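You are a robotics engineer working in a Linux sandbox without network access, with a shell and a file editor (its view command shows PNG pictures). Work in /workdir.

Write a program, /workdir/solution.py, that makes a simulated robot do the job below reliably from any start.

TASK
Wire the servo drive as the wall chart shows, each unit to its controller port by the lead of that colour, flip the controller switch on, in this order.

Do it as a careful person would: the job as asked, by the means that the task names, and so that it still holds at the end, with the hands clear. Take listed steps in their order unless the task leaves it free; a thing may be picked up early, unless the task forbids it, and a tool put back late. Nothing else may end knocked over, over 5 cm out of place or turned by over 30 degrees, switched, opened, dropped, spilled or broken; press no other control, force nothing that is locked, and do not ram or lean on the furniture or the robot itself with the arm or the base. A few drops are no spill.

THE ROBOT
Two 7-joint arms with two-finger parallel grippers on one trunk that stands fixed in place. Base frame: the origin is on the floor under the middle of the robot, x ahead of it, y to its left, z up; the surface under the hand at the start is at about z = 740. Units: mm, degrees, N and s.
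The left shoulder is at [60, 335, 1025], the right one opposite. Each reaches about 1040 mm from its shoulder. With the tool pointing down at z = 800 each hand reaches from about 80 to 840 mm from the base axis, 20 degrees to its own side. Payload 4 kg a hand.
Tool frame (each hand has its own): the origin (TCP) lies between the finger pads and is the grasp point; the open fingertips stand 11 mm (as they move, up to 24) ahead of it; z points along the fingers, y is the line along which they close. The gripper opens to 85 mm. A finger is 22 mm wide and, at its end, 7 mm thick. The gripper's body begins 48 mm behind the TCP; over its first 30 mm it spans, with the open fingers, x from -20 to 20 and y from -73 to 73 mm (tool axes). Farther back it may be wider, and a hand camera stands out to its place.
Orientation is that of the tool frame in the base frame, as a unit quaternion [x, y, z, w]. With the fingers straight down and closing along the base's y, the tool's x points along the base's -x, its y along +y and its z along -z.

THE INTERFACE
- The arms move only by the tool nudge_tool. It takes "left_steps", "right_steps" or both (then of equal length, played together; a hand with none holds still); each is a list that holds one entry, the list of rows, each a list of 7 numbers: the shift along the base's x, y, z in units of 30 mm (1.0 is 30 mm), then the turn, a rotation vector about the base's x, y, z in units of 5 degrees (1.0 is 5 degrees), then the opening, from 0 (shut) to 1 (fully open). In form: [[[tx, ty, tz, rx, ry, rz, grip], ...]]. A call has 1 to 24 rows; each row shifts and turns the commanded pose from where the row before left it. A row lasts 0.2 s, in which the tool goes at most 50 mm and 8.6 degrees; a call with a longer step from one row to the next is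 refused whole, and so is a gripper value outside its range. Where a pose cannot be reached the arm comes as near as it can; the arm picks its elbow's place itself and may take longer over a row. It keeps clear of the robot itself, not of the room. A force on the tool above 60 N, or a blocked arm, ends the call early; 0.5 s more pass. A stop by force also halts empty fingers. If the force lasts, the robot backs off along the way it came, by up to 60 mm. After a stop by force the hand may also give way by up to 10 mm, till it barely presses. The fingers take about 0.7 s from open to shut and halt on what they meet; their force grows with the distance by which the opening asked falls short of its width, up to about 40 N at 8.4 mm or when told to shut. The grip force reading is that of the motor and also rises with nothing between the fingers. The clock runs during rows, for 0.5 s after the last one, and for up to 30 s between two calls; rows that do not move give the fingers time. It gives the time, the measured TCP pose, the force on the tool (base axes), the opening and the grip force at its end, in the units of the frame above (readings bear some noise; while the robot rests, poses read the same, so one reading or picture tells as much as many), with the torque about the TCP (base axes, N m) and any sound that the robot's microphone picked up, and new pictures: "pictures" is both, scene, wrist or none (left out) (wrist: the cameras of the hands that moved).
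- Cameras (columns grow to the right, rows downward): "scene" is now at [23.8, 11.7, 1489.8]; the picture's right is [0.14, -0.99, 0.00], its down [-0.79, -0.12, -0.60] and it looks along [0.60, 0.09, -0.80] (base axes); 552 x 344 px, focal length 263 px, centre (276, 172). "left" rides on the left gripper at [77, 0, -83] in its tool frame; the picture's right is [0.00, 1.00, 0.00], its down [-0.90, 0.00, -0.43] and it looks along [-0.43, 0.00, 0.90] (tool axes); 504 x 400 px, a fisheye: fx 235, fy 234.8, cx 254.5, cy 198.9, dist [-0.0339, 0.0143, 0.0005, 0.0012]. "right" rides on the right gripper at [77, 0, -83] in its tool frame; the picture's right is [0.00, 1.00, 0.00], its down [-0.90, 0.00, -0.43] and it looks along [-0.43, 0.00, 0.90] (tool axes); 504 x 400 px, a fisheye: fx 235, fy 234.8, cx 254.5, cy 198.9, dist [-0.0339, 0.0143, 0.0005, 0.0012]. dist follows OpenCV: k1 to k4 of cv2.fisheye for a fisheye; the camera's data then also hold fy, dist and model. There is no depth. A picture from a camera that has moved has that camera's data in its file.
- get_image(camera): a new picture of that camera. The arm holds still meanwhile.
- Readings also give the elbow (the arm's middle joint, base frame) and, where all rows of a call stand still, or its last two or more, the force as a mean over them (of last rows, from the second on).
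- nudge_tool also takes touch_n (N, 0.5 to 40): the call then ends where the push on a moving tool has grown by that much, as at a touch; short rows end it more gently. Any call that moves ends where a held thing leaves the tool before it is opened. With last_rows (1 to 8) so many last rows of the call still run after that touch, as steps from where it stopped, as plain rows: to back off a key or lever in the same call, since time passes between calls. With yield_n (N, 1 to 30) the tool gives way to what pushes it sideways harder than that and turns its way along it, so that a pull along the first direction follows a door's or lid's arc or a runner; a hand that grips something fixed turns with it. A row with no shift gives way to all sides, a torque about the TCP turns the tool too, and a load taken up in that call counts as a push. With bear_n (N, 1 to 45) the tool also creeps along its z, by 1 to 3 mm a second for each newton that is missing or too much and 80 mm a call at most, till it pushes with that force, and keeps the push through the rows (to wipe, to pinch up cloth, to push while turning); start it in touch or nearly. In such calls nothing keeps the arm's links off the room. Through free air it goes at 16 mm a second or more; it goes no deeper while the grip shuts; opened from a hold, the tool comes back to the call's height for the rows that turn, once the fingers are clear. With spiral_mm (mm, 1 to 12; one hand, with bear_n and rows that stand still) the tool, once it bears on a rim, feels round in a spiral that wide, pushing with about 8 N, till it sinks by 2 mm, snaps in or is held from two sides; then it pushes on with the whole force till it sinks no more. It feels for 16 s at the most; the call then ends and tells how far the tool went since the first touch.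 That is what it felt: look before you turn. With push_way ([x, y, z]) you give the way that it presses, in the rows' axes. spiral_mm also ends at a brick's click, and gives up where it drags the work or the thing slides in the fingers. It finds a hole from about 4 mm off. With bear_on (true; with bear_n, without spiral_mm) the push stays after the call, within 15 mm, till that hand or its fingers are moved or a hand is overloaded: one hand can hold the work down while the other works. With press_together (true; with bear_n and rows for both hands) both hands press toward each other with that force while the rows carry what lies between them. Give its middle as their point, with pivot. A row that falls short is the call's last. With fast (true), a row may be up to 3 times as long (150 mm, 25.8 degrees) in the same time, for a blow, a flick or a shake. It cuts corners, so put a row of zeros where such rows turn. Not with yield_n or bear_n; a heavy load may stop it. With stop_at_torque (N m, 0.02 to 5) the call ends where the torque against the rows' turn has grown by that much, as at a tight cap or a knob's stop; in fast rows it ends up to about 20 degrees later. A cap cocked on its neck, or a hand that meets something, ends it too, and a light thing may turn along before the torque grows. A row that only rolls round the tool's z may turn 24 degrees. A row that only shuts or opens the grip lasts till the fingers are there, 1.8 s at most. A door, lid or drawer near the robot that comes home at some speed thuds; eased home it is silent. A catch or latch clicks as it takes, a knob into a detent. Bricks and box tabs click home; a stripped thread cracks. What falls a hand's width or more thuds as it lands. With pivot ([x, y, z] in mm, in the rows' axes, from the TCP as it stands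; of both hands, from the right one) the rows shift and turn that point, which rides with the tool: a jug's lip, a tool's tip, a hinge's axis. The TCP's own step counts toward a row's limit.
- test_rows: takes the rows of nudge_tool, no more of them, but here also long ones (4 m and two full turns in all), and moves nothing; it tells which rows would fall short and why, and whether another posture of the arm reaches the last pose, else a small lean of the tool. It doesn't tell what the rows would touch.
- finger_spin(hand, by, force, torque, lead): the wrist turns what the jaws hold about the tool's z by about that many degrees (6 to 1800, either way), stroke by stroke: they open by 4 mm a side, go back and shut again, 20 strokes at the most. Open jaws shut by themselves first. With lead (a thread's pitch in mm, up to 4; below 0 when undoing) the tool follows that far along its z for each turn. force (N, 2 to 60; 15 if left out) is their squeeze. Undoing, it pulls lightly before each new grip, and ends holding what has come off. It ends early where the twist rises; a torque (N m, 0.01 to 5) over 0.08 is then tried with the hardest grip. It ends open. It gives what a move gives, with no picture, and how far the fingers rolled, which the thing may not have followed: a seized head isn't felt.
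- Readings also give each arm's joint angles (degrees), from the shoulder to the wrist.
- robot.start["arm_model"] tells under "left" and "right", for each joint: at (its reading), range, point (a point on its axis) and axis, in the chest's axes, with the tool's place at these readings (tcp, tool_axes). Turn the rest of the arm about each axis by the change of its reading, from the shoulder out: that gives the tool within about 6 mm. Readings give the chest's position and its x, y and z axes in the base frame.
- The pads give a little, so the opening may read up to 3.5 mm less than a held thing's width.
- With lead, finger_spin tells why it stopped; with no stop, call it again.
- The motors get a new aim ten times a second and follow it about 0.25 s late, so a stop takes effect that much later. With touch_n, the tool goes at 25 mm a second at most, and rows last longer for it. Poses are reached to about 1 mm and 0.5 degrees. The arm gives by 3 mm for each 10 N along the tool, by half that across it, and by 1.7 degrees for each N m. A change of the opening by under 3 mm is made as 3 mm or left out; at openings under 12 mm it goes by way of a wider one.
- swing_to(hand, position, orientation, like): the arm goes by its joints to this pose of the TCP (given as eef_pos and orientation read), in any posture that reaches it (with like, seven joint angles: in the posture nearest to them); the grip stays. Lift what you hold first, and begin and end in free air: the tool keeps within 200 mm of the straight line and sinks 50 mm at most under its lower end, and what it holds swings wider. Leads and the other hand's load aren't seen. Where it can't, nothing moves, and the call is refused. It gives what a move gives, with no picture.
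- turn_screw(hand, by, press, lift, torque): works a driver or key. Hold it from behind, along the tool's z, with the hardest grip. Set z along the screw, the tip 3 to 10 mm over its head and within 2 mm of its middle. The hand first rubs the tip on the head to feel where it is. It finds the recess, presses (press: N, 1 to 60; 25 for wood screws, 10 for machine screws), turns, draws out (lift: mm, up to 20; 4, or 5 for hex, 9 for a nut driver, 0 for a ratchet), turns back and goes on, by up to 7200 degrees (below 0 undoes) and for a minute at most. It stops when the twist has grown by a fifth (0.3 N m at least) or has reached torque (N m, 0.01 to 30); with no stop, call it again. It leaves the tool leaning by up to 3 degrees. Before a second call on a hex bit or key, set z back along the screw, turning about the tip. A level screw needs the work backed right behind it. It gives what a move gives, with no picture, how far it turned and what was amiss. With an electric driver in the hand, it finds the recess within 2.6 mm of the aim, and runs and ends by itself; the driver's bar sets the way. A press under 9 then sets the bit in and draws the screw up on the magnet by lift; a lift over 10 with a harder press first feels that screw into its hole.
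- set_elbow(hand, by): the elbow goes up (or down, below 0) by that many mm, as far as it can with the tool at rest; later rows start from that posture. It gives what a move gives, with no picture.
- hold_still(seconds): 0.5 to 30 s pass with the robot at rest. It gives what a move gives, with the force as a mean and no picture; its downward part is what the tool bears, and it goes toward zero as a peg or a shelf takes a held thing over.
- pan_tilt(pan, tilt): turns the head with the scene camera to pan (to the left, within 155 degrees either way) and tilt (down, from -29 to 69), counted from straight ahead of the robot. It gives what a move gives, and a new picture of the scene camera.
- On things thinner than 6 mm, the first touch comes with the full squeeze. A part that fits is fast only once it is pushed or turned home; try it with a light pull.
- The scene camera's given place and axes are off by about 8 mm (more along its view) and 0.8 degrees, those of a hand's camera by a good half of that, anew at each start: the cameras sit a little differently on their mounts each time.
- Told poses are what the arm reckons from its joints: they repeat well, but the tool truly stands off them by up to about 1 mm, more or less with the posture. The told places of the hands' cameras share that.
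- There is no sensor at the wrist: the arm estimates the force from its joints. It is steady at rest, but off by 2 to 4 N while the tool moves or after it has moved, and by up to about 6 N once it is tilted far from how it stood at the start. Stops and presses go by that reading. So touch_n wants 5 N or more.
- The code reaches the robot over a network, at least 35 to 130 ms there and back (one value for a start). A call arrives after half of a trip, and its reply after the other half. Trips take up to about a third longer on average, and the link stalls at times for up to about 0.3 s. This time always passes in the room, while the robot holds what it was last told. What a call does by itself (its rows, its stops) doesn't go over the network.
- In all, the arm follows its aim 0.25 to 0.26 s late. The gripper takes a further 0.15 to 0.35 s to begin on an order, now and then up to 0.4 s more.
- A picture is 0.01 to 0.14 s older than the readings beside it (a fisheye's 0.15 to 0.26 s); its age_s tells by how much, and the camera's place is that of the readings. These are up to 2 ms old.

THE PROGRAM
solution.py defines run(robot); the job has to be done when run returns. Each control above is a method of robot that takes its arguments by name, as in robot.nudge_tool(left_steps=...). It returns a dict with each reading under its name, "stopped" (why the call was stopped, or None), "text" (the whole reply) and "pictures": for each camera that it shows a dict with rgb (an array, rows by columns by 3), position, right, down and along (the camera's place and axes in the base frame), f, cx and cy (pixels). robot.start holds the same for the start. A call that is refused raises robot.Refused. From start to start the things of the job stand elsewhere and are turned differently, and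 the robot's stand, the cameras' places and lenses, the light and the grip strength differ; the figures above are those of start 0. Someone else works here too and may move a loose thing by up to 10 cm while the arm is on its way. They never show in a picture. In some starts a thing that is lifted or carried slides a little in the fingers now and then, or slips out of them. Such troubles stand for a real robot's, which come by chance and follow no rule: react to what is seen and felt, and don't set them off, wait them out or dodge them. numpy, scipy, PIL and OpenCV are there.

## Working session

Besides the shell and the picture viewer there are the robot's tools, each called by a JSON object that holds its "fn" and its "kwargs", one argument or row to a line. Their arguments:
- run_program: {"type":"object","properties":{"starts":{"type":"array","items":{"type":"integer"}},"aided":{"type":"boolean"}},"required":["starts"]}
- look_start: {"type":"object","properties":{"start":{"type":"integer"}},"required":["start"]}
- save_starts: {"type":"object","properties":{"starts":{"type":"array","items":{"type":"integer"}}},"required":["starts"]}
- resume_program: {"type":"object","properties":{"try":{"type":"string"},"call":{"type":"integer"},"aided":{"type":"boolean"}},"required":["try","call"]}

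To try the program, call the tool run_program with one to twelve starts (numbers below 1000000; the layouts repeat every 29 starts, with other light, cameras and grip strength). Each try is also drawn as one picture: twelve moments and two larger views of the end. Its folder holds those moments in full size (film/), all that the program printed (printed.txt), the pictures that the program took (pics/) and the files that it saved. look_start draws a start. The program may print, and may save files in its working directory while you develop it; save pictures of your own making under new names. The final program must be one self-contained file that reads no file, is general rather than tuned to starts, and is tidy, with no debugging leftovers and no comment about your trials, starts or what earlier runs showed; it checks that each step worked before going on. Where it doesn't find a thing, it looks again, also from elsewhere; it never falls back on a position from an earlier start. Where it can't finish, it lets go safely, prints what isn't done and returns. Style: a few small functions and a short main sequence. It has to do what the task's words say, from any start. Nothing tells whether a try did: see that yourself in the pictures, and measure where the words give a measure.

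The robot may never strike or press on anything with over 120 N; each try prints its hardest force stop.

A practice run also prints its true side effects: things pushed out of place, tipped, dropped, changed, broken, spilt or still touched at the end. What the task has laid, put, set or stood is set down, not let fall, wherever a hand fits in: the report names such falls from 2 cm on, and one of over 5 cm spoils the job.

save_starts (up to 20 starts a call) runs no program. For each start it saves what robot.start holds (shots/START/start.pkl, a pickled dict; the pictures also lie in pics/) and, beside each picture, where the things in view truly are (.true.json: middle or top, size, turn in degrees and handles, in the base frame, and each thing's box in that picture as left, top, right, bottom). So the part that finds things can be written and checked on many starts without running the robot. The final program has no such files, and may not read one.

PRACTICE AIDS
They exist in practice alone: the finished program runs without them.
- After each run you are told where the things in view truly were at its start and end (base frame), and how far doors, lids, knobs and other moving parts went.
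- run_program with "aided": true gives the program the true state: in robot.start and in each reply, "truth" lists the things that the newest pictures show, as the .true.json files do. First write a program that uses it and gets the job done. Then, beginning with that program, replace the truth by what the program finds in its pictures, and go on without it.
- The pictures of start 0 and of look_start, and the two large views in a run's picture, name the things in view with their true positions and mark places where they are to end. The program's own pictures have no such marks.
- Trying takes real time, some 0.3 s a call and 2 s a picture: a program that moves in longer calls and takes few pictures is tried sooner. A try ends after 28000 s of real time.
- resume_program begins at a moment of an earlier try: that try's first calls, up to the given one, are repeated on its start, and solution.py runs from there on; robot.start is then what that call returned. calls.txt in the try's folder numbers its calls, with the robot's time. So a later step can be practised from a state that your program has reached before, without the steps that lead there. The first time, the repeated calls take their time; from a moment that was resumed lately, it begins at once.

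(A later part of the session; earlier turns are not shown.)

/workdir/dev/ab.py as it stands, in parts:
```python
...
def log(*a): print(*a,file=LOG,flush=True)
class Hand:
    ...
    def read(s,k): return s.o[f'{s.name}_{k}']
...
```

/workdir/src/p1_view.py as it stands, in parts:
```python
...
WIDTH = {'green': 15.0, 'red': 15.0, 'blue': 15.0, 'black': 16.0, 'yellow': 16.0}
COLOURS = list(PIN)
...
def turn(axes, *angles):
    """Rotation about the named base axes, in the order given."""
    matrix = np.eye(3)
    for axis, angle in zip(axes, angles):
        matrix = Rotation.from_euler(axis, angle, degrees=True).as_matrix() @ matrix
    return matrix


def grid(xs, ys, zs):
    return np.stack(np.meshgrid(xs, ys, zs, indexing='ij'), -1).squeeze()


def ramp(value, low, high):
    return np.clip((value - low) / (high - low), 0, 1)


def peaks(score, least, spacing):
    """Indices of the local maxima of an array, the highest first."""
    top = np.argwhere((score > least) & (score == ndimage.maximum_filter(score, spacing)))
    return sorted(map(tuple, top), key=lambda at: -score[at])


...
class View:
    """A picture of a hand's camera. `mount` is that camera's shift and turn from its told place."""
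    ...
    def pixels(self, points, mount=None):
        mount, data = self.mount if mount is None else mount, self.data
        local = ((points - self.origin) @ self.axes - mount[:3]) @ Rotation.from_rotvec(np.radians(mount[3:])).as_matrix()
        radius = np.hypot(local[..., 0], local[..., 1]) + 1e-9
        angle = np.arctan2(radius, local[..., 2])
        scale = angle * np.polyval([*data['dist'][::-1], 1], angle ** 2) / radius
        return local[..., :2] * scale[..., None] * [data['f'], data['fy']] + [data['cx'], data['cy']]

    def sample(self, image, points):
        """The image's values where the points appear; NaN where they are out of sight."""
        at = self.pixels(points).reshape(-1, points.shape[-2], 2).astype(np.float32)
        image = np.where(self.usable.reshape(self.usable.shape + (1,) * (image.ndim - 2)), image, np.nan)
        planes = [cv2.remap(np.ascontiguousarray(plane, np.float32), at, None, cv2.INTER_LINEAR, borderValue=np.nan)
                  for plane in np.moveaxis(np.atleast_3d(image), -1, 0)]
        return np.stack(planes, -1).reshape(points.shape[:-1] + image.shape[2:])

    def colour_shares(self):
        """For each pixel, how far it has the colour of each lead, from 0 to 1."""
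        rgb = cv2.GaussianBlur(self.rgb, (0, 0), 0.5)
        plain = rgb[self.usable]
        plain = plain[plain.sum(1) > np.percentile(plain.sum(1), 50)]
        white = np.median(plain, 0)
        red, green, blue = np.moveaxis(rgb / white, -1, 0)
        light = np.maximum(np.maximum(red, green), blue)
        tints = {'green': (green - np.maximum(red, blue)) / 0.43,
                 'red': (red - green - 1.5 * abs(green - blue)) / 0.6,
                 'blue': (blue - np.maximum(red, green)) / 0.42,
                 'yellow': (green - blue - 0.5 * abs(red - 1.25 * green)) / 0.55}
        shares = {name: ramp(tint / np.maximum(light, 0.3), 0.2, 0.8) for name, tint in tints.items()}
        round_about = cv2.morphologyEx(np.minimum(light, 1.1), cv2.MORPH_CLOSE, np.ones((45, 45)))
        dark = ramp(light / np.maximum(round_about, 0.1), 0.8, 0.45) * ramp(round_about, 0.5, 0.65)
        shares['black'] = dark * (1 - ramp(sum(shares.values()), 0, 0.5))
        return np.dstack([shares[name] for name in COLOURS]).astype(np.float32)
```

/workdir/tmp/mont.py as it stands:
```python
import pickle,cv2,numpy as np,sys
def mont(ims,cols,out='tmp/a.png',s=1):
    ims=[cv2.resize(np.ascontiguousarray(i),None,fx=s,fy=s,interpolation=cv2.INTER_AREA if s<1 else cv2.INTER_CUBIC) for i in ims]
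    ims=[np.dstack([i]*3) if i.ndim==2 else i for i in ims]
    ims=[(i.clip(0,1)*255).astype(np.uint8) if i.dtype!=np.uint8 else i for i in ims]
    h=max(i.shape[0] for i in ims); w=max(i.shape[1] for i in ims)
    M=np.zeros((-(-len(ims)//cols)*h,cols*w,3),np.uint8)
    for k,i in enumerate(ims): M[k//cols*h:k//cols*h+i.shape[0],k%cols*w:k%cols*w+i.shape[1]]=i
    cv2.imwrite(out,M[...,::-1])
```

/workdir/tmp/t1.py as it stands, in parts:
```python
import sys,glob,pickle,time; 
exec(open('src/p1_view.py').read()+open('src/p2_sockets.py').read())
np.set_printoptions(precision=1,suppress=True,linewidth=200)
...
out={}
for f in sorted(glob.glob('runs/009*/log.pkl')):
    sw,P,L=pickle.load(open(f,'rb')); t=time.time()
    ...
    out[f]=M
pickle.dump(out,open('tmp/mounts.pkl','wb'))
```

```bash
cd /workdir; cat > src/p3_leads.py <<'E'

# ---------------------------------------------------------------- leads

class Plug(namedtuple('Plug', 'colour centre yaw pitch')):
    """The middle of a plug's body and the way its pin points; pitch is upward."""

    @property
    def axes(self):
        return turn('yz', -self.pitch, self.yaw)


def agreed(views, points):
    """Per colour, how surely there is a lead at the points: all near views have to show it there."""
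    shares = np.array([view.sample(view.shares, points) for view in views])
    distance = np.array([np.linalg.norm(points - view.origin, axis=-1) for view in views])
    distance[np.isnan(shares[..., 0])] = np.inf
    second = np.sort(distance, 0)[1]
    shares[distance > 1.25 * second] = 1
    return np.where(np.isfinite(second)[..., None], np.fmin.reduce(shares, 0), 0)


class Scan:
    """What some views show of the leads over a part of the bench."""

    STEP = 2.0

    def __init__(self, views, low, high):
        self.views = views
        self.heights = TABLE + np.r_[-18, -10, -4, 2:52:4]
        self.points = grid(*(np.arange(a, b, self.STEP) for a, b in zip(low[:2], high[:2])), self.heights)
        self.shares = np.stack([agreed(views, self.points[:, :, k]) for k in range(len(self.heights))], 2)
        self.plan = self.shares.max(2)
        self.places = self.points[:, :, 0, :2].reshape(-1, 2)

    def lumps(self, colour):
        """Places where a lead is as thick as a plug, the likeliest first."""
        thick = ndimage.gaussian_filter(self.shares[:, :, 3:, COLOURS.index(colour)], (2, 2, 1))
        return [self.points[i, j, k + 3] for i, j, k in peaks(thick, 0.5, (17, 17, 40))]

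    def trace(self, colour, start, ends):
        """The cord's way from a place to the nearest of some others, with its heights."""
        own = self.plan[..., COLOURS.index(colour)]
        toll = 1 / (0.02 + ndimage.gaussian_filter(own, 0.7) + 0.15 * self.plan.max(2)).ravel()
        links = cKDTree(self.places).query_pairs(1.5 * self.STEP, output_type='ndarray').T
        lengths = np.linalg.norm(self.places[links[0]] - self.places[links[1]], axis=1)
        graph = sparse.csr_matrix((lengths * toll[links].mean(0), tuple(links)), shape=(len(toll),) * 2)
        first, *last = cKDTree(self.places).query(np.vstack([start, ends])[:, :2])[1]
        cost, before = sparse.csgraph.dijkstra(graph, False, first, return_predecessors=True)
        cells = [min(last, key=cost.__getitem__)]
        while cells[-1] != first:
            cells.append(before[cells[-1]])
        column = self.shares[..., COLOURS.index(colour)].reshape(len(toll), -1)[cells] ** 4 + 1e-9
        heights = column @ self.heights / column.sum(1)
        way = np.c_[self.places[cells], ndimage.median_filter(heights, 9, mode='nearest')]
        return ndimage.gaussian_filter1d(way[::-1], 2, axis=0, mode='nearest')

    def plugs(self, colour):
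        """The plugs of a colour, loose or not, the clearest first."""
        fits = []
        for lump in self.lumps(colour)[:5]:
            circle = lump + 62 * np.array([turn('z', angle) @ X for angle in range(0, 360, 2)])
            way = self.trace(colour, lump, circle)
            ahead = lump - way[min(11, len(way) - 1)]
            near = sorted((view for view in self.views if np.isfinite(view.sample(view.shares, lump + 20 * np.array([X, -X, Y, -Y]))).all()),
                          key=lambda view: np.linalg.norm(view.origin - lump))[:3]
            if len(near) > 1:
                fits.append(fit_plug(near, Plug(colour, lump, np.degrees(np.arctan2(ahead[1], ahead[0])), 0)))
        found = []
        for plug, overlap in sorted(fits, key=lambda fit: -fit[1]):
            if overlap > 0.7 and all(np.linalg.norm(plug.centre - other.centre) > 14 for other in found):
                found.append(plug)
        return found


def plug_parts(colour):
    """Corner points of a plug's body and of the sleeve behind it."""
    half, round_ = WIDTH[colour] / 2, np.linspace(0, 2 * np.pi, 8, endpoint=False)
    outline = [(a * u, b * v) for a, b in ((half, half - 3), (half - 3, half)) for u in (-1, 1) for v in (-1, 1)]
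    body = [(x, y * k, z * k) for x, k in ((-15, 0.6), (-12.5, 1), (12.5, 1), (15, 0.75)) for y, z in outline]
    sleeve = [(x, r * np.cos(a), r * np.sin(a)) for x, r in ((-27, 3), (-14, 4.2)) for a in round_]
    return np.array(body), np.array(sleeve)


def inside(corners, pixels):
    """How far pixels lie inside the convex hull of some corners, from 0 to 1 across its edge."""
    hull = corners[cv2.convexHull(corners.astype(np.float32), returnPoints=False)[:, 0]]
    normals = (np.roll(hull, -1, 0) - hull) @ [[0, 1], [-1, 0]]
    normals /= np.linalg.norm(normals, axis=1, keepdims=True)
    return ramp((pixels @ normals.T - (hull * normals).sum(1)).min(1), -1.2, 1.2)


def fit_plug(views, guess):
    """Fits a plug's outline to some views. Gives the plug and how well the outline is filled."""
    parts, patches = plug_parts(guess.colour), []
    for view in views:
        middle, *rim = view.pixels(guess.centre + 26 * np.array([0 * X, X, Y, -X, -Y]))
        offsets = np.moveaxis(np.indices(view.usable.shape)[::-1], 0, -1) - middle
        rows, columns = np.nonzero(view.usable & (np.linalg.norm(offsets, axis=-1) < np.linalg.norm(rim - middle, axis=1).max()))
        shares = view.shares[rows, columns]
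        own = shares[:, COLOURS.index(guess.colour)]
        patches.append((np.c_[columns, rows], own, 1 - np.clip(shares.sum(1) - own, 0, 0.9)))
    own, weight = (np.concatenate([patch[k] for patch in patches]) for k in (1, 2))

    def cover(q):
        axes = turn('yz', -q[4], q[3])
        return np.concatenate([np.maximum(*(inside(view.pixels(q[:3] + part @ axes.T), patch[0]) for part in parts))
                               for view, patch in zip(views, patches)])
    best = least_squares(lambda q: np.r_[(cover(q) - own) * weight, q[4] / 8], [*guess.centre, guess.yaw, guess.pitch],
                         x_scale=[1, 1, 1, 4, 4], max_nfev=25, xtol=1e-4, ftol=1e-4).x
    covered = cover(best) * weight
    return Plug(guess.colour, best[:3], (best[3] + 180) % 360 - 180, best[4]), covered @ own / max(covered.sum(), 1)

E
cat > tmp/t2.py <<'E'
import sys,glob,pickle,time; sys.path.insert(0,'tmp')
from mont import mont
exec(''.join(open(f'src/{n}.py').read() for n in('p1_view','p2_sockets','p3_leads')))
np.set_printoptions(precision=1,suppress=True,linewidth=200)
MM=pickle.load(open('tmp/mounts.pkl','rb')); ims=[]
RGB=np.array([[0,1,0],[1,0,0],[.2,.4,1],[1,1,1],[1,.8,0]])
for f in sorted(glob.glob('runs/009*/log.pkl')):
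    sw,P,L=pickle.load(open(f,'rb')); t=time.time(); M=MM[f]; face=sw[0]-32
    V=[View(l[2],M[l[1]]) for l in L if l[0]=='map']
    s=Scan(V,[face-440,sw[1]-390],[face-2,sw[1]+545]); t1=time.time()-t
    im=((s.plan@RGB).clip(0,1)*160).astype(np.uint8); im=cv2.resize(im,None,fx=2,fy=2)
    E=[]
    for c in COLOURS:
        pl=s.plugs(c)
        for p in pl:
            q=min((q for q in P if q[0]==c),key=lambda q:np.linalg.norm(q[1]-p.centre)); E.append([*(p.centre-q[1]),p.yaw-q[2],p.pitch])
            a=(p.centre[:2]-s.places[0])[::-1]; b=a+(p.axes[:2,0]*30)[::-1]; cv2.line(im,a.astype(int),b.astype(int),(255,0,255),2)
        if len(pl)>1:
            w=s.trace(c,pl[0].centre,pl[1].centre); cv2.polylines(im,[(w[:,:2]-s.places[0])[:,::-1].astype(np.int32)],False,(RGB[COLOURS.index(c)]*255).tolist(),1)
    print(f[9:16],len(E),'max',abs(np.array(E)).max(0),'mean',np.mean(E,0),round(t1),round(time.time()-t))
    ims.append(im[::-1,::-1])
    T=[l for l in L if l[0].startswith('plug')]
    for k in range(0,len(T),3):
        V=[View(l[2],M[l[1]]) for l in T[k:k+3]]; c=T[k][0][5:]; at=T[k][3][0]-[0,60,110]; t=time.time()
        q=min((q for q in P if q[0]==c),key=lambda q:np.linalg.norm(q[1]-at))
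        if np.linalg.norm(q[1]-at)>10: continue
        s=Scan(V,at-80,at+80); pl=s.plugs(c)
        print('    ',c,[np.array([*(p.centre-q[1]),p.yaw-q[2],p.pitch,fit_plug(V,p)[1]*100]) for p in pl][:1],len(pl),round(time.time()-t,1))
mont(ims,2,s=.85)
E
python3 tmp/t2.py
```

```text
start29 10 max [3.1 3.4 3.1 2.3 8. ] mean [ 2.1 -2.3 -0.3  0.4  4. ] 3 6
     yellow [array([ 2.2, -2.6, -0.5, -1.1,  2.6, 95.6])] 1 0.3
     blue [array([ 0.9, -2.2, -0.2,  0.7,  2.6, 96.4])] 1 0.3
     blue [array([ 0.8, -1.8,  0.9,  1.2,  4.5, 96.3])] 1 0.3
     green [array([ 2.1, -1.1,  2.3, -1.2,  7.5, 94.4])] 1 0.3
     green [array([ 3.3, -2.8,  1.1, -0.8,  2. , 94.5])] 1 0.3
     red [array([ 2.8, -1.2, -0. ,  0. ,  5.5, 95.3])] 1 0.3
start33 13 max [219.4 405.1  48.6 114.6  18.3] mean [-48.9  55.5   0.9   1.6   3.7] 2 7
     yellow [array([-0.7,  0.4, -1.7,  0.4,  3.5, 94.8])] 1 0.3
     blue [array([-1. ,  0.4, -1.6, -0.7,  3.6, 97. ])] 1 0.3
     blue [array([-1.3,  0.5, -0.5, -1.4,  4.8, 96.9])] 1 0.3
     green [array([-3.6, -1.1, -0.6, -0.8,  4.5, 94.8])] 1 0.3
     green [array([-4.2, -1.1, -0.2, -0.6,  1.6, 94.8])] 1 0.2
start35 13 max [268.2 464.3  88.  176.5   8.1] mean [-26.5  29.1   8.6  10.5   2.5] 2 7
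     yellow [array([-0.8,  0.8, -1.6, -0.4,  3.5, 94.4])] 1 0.3
     blue [array([-0.5,  0.2, -1.5, -0.6,  3.3, 95.8])] 1 0.3
     blue [array([-0.5,  1.2, -1.6, -0.7,  4.6, 96.1])] 1 0.3
     green [array([-3.9,  1. ,  8.2, -0.9,  5. , 93.7])] 1 0.4
     green [array([-3.6,  0. ,  7.5, -0.6,  2.4, 93.7])] 1 0.3
     red [array([-3.1, -0. ,  7.1, -0.7,  4.5, 95.3])] 1 0.3
start42 12 max [ 55.5  64.5 108.5 187.8   8.8] mean [-7.9 -8.1 14.8 18.6  2.7] 2 7
     yellow [array([-0.9,  0.1, -0.2, -0.3,  3.6, 94.9])] 1 0.4
     blue [array([-0.3,  0.3,  0.4, -0.6,  3.6, 96.4])] 1 0.4
     blue [array([ 0.1, -0.6, -0.8, -0.6,  3.7, 97.1])] 1 0.3
     green [array([-0.3,  1.1, -0.2, -0. ,  8. , 94.9])] 1 0.3
     green [array([ 0.4,  1.1, -1.4, -0.4,  4.5, 94.6])] 1 0.3
start52 10 max [225.7 379.1   5.   57.8   9.9] mean [-24.5  38.    2.1  -5.4   1. ] 2 6
     yellow [array([ 0.2, -0.9, -0.4,  0.5,  2.4, 94.2])] 1 0.3
     blue [array([-0.1, -0.3, -0.1,  0.7,  4.5, 96.3])] 1 0.3
     red [array([-0.2,  0. ,  0.1,  0.5,  2. , 95.6])] 1 0.3
     green [array([-4.6,  1.1,  5. , -0. ,  4. , 94.5])] 1 0.3
     red [array([-4.3,  0.5,  5.8,  0.2,  3.2, 94.9])] 1 0.3
start54 12 max [ 98.5 175.8  93.4  48.9  13.1] mean [-22.5 -36.4  17.6   7.1   3.7] 2 7
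     yellow [array([ 0. ,  0.1,  0.1, -0.1,  2.3, 94.4])] 1 0.3
     yellow [array([-0.7, -0.4,  0.6,  0.3,  2.6, 94.6])] 1 0.3
     black [array([-3.1,  2.4,  4.9,  2. , 10.1, 93.8])] 1 0.4
     black [array([-0.7,  1.6,  0.5, -1.5,  4.2, 94.3])] 1 0.4
```

View /workdir/tmp/a.png

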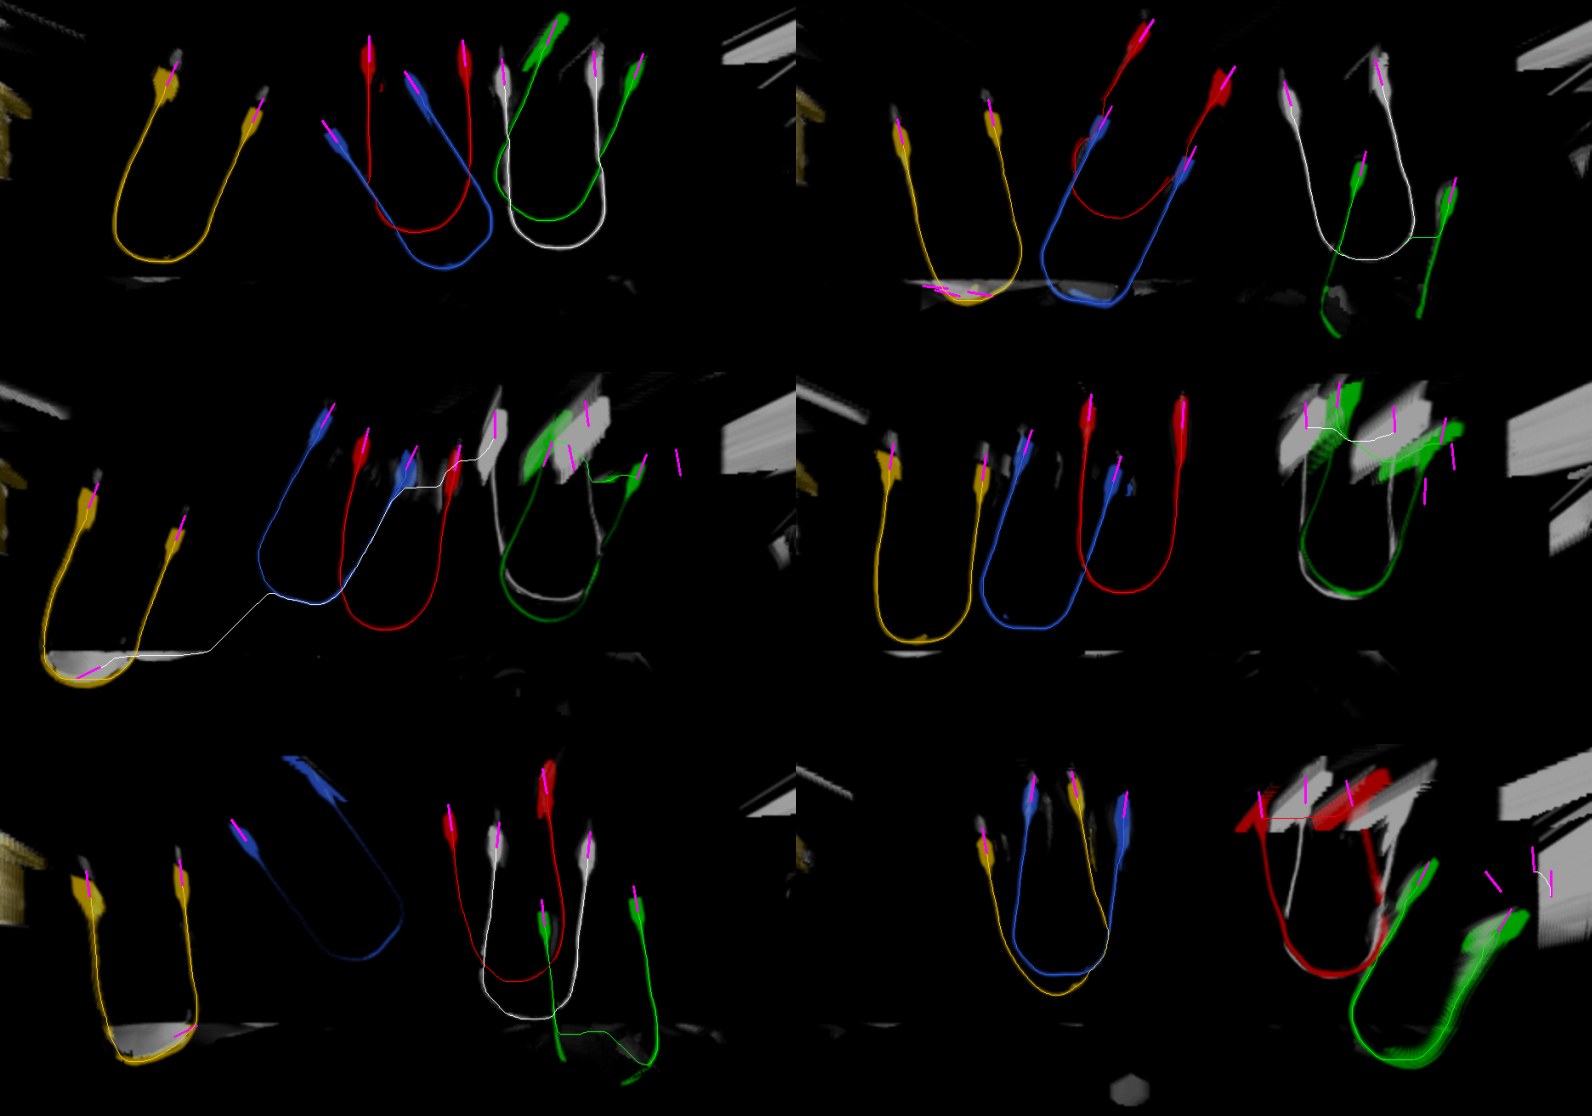

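```bash
cd /workdir; python3 - <<'E'
import sys; sys.path.insert(0,'tmp')
from mont import *
L=pickle.load(open('runs/007_start12/log.pkl','rb'))
ims=[l[2]['rgb'][150:330,195:315] for t in('shut','front') for l in L if l[0].startswith(t)]
mont(ims[0:10:2]+ims[10:20:2],5,s=2.6)
E
python3 - <<'E'
s=open('/workdir/src/p1_view.py').read()
s=s.replace("round_about = cv2.morphologyEx(np.minimum(light, 1.1), cv2.MORPH_CLOSE, np.ones((45, 45)))","round_about = cv2.morphologyEx(np.minimum((rgb / white).min(2), 1.1), cv2.MORPH_CLOSE, np.ones((45, 45)))")
open('/workdir/src/p1_view.py','w').write(s)
E
cat > tmp/t3.py <<'E'
import sys,glob,pickle,time; sys.path.insert(0,'tmp')
from mont import mont
exec(''.join(open(f'src/{n}.py').read() for n in('p1_view','p2_sockets','p3_leads')))
np.set_printoptions(precision=2,suppress=True,linewidth=200)
MM=pickle.load(open('tmp/mounts.pkl','rb')); ims=[]; ims2=[]
for f in sorted(glob.glob('runs/009*/log.pkl'))[:2]:
    sw,P,L=pickle.load(open(f,'rb')); M=MM[f]
    for l in L:
        if l[0]!='cal': continue
        v=View(l[2],M[l[1]])
        for c,pos,yaw,_ in P:
            uv=v.pixels(pos); d=np.linalg.norm(pos-v.origin)
            if 45<uv[1]<180 and 90<uv[0]<410 and d<200:
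                a,b=uv.astype(int); sl=np.s_[b-45:b+45,a-35:a+35]
                ims.append((c,np.hstack([v.rgb[sl]/255,np.dstack([v.shares[sl][...,COLOURS.index(c)]]*3)])))
ims=[i for c in COLOURS for i in [i for k,i in ims if k==c][:2]]
mont(ims,4,'tmp/b.png',s=3)
E
python3 tmp/t3.py
```

```text
(no output)
```

View /workdir/tmp/a.png

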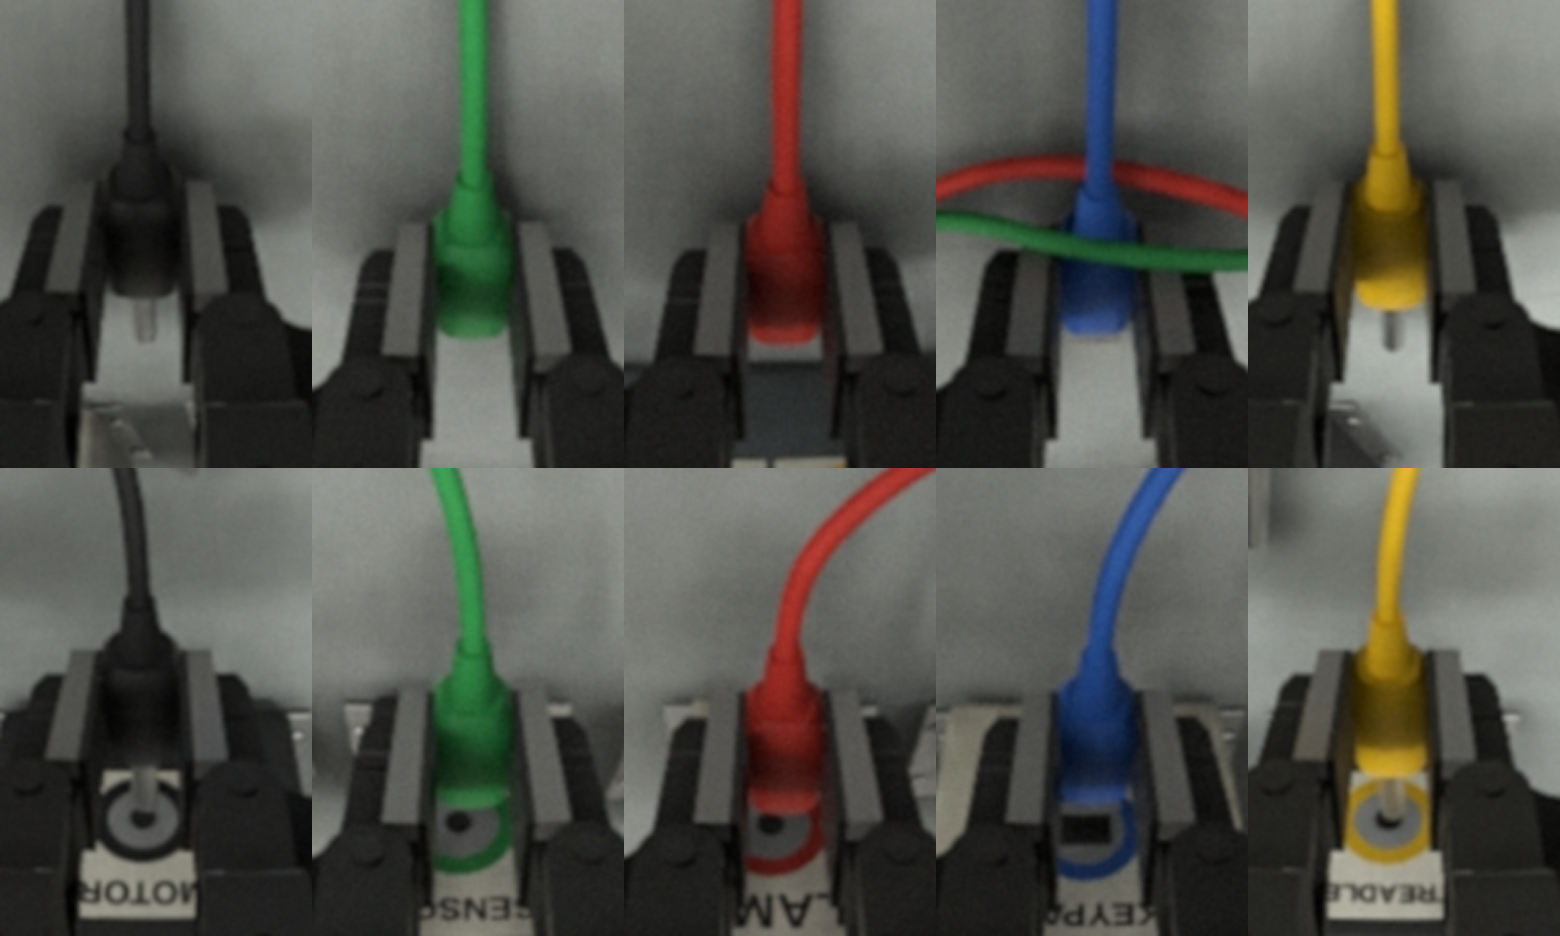

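View /workdir/tmp/b.png

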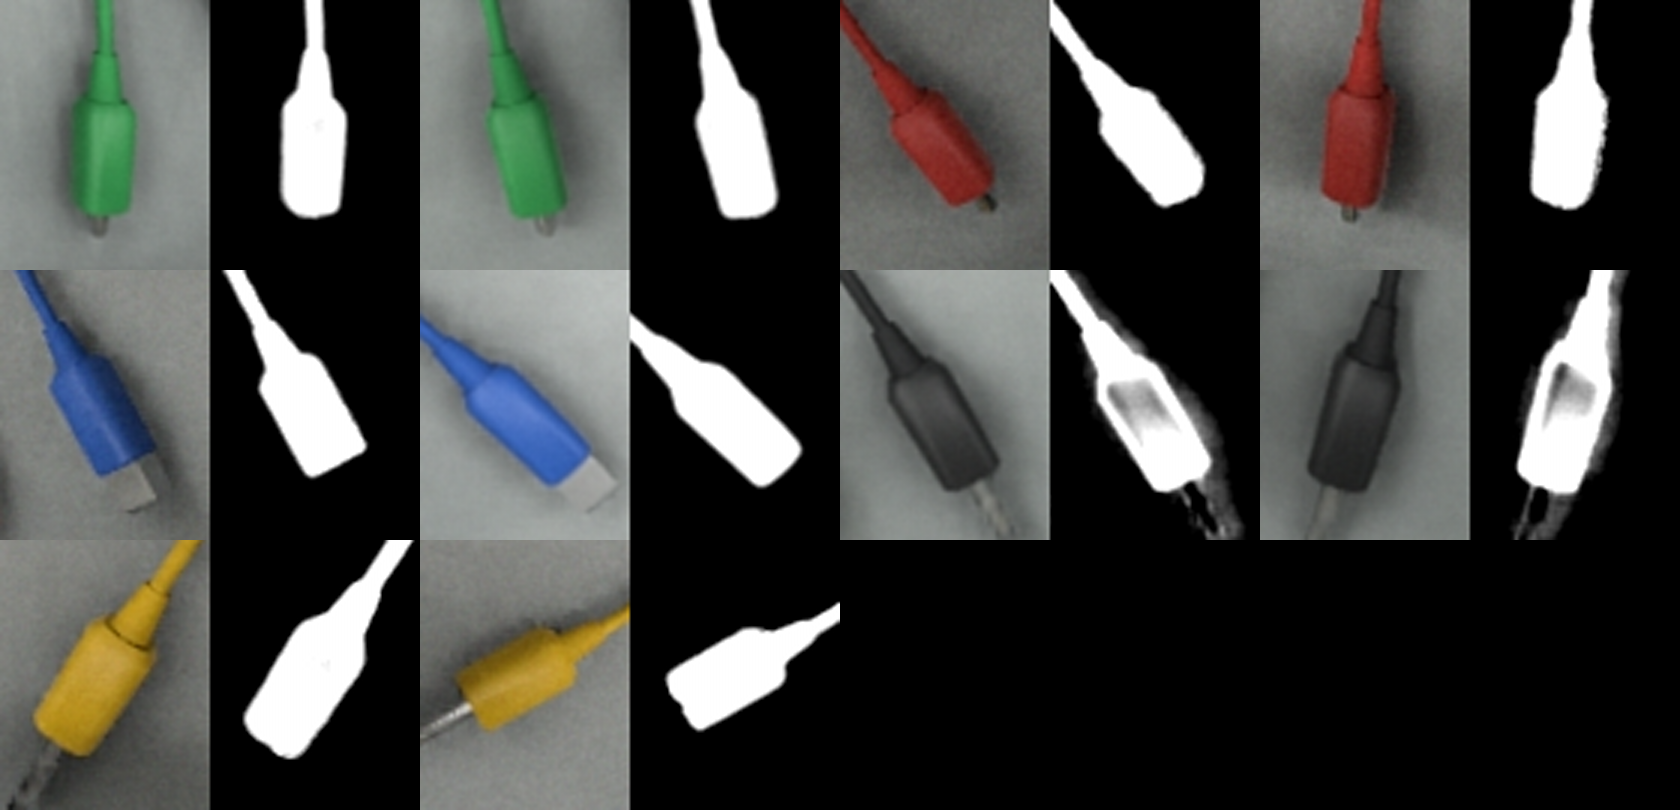

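```bash
cd /workdir; python3 - <<'E'
s=open('src/p1_view.py').read()
s=s.replace("0.8, 0.45) * ramp(round_about, 0.5, 0.65)","0.76, 0.54) * ramp(round_about, 0.5, 0.65)")
open('src/p1_view.py','w').write(s)
s=open('src/p3_leads.py').read()
s=s.replace("""    covered = cover(best) * weight
    return Plug(guess.colour, best[:3], (best[3] + 180) % 360 - 180, best[4]), covered @ own / max(covered.sum(), 1)
""","""    covered = cover(best)
    match = np.average(own, weights=covered * weight + 1e-9) - np.average(own, weights=1.001 - covered)
    return Plug(guess.colour, best[:3], (best[3] + 180) % 360 - 180, best[4]), match
""").replace("overlap > 0.7","match > 0.6").replace("for plug, overlap in","for plug, match in").replace("how well the outline is filled","how well it matches")
open('src/p3_leads.py','w').write(s)
E
cat > tmp/t4.py <<'E'
import sys,glob,pickle,time
exec(''.join(open(f'src/{n}.py').read() for n in('p1_view','p2_sockets','p3_leads')))
np.set_printoptions(precision=2,suppress=True,linewidth=200)
MM=pickle.load(open('tmp/mounts.pkl','rb')); D=[]
for f in sorted(glob.glob('runs/009*/log.pkl')):
    sw,P,L=pickle.load(open(f,'rb')); M=MM[f]
    T=[l for l in L if l[0].startswith('plug') and l[1]=='left']
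    for k in range(0,len(T),3):
        V=[View(l[2],M[l[1]]) for l in T[k:k+3]]; at=T[k][3][0]-[0,60,110]
        for q in P:
            if np.linalg.norm(q[1]-at)<130 and all(np.isfinite(v.sample(v.shares,q[1]+25*np.array([X,-X,Y,-Y]))).all() for v in V): D.append((V,q))
print(len(D))
for ch,rk,rl,fk,g in((3,.6,12.5,.75,0),(3,.6,11.5,1,0),(2,.6,11.5,1,0),(3,.6,11,1,.4),(3.5,.6,11,1,.4),(3,.55,10.5,1,.7)):
    def plug_parts(colour):
        half, round_ = WIDTH[colour] / 2+g, np.linspace(0, 2 * np.pi, 8, endpoint=False)
        outline = [(a * u, b * v) for a, b in ((half, half - ch), (half - ch, half)) for u in (-1, 1) for v in (-1, 1)]
        body = [(x, y * k, z * k) for x, k in ((-15, rk), (-rl, 1), (12.5, 1), (15, fk)) for y, z in outline]
        sleeve = [(x, r * np.cos(a), r * np.sin(a)) for x, r in ((-27, 3+g), (-14, 4.2+g)) for a in round_]
        return np.array(body), np.array(sleeve)
    E=[]
    for V,q in D:
        p,m=fit_plug(V,Plug(q[0],q[1]+[2,-2,3],q[2]+8,0)); E.append([*(p.centre-q[1]),p.yaw-q[2],p.pitch,m])
    print(ch,rk,rl,fk,g,np.median(E,0),np.std(E,0),np.min(E,0)[-1])
print([(q[0],round(e[4],1)) for (V,q),e in zip(D,E) if q[0]=='black'])
E
python3 tmp/t4.py
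```

```text
42
3 0.6 12.5 0.75 0 [ 0.21  0.06 -0.52  0.21  2.45  0.92] [0.67 0.98 1.14 1.16 1.31 0.03] 0.7869025477892033
3 0.6 11.5 1 0 [-0.65  0.03 -0.91  0.14 -0.04  0.92] [0.71 1.11 1.13 0.64 1.   0.03] 0.7900692190235871
2 0.6 11.5 1 0 [-0.45 -0.02 -1.53  0.19 -1.22  0.91] [0.73 1.11 1.18 0.73 1.08 0.02] 0.7936431313931147
3 0.6 11 1 0.4 [-0.44  0.04 -1.76  0.02 -1.79  0.91] [0.73 1.11 1.16 0.8  1.09 0.02] 0.7965490646325213
3.5 0.6 11 1 0.4 [-0.53  0.02 -1.46  0.03 -0.98  0.91] [0.72 1.11 1.14 0.78 1.04 0.02] 0.7952802359967566
3 0.55 10.5 1 0.7 [-0.38 -0.01 -2.51  0.12 -2.69  0.9 ] [0.74 1.11 1.15 0.88 1.09 0.02] 0.7993978981969797
[('black', np.float64(0.5)), ('black', np.float64(0.3)), ('black', np.float64(-2.0))]
```

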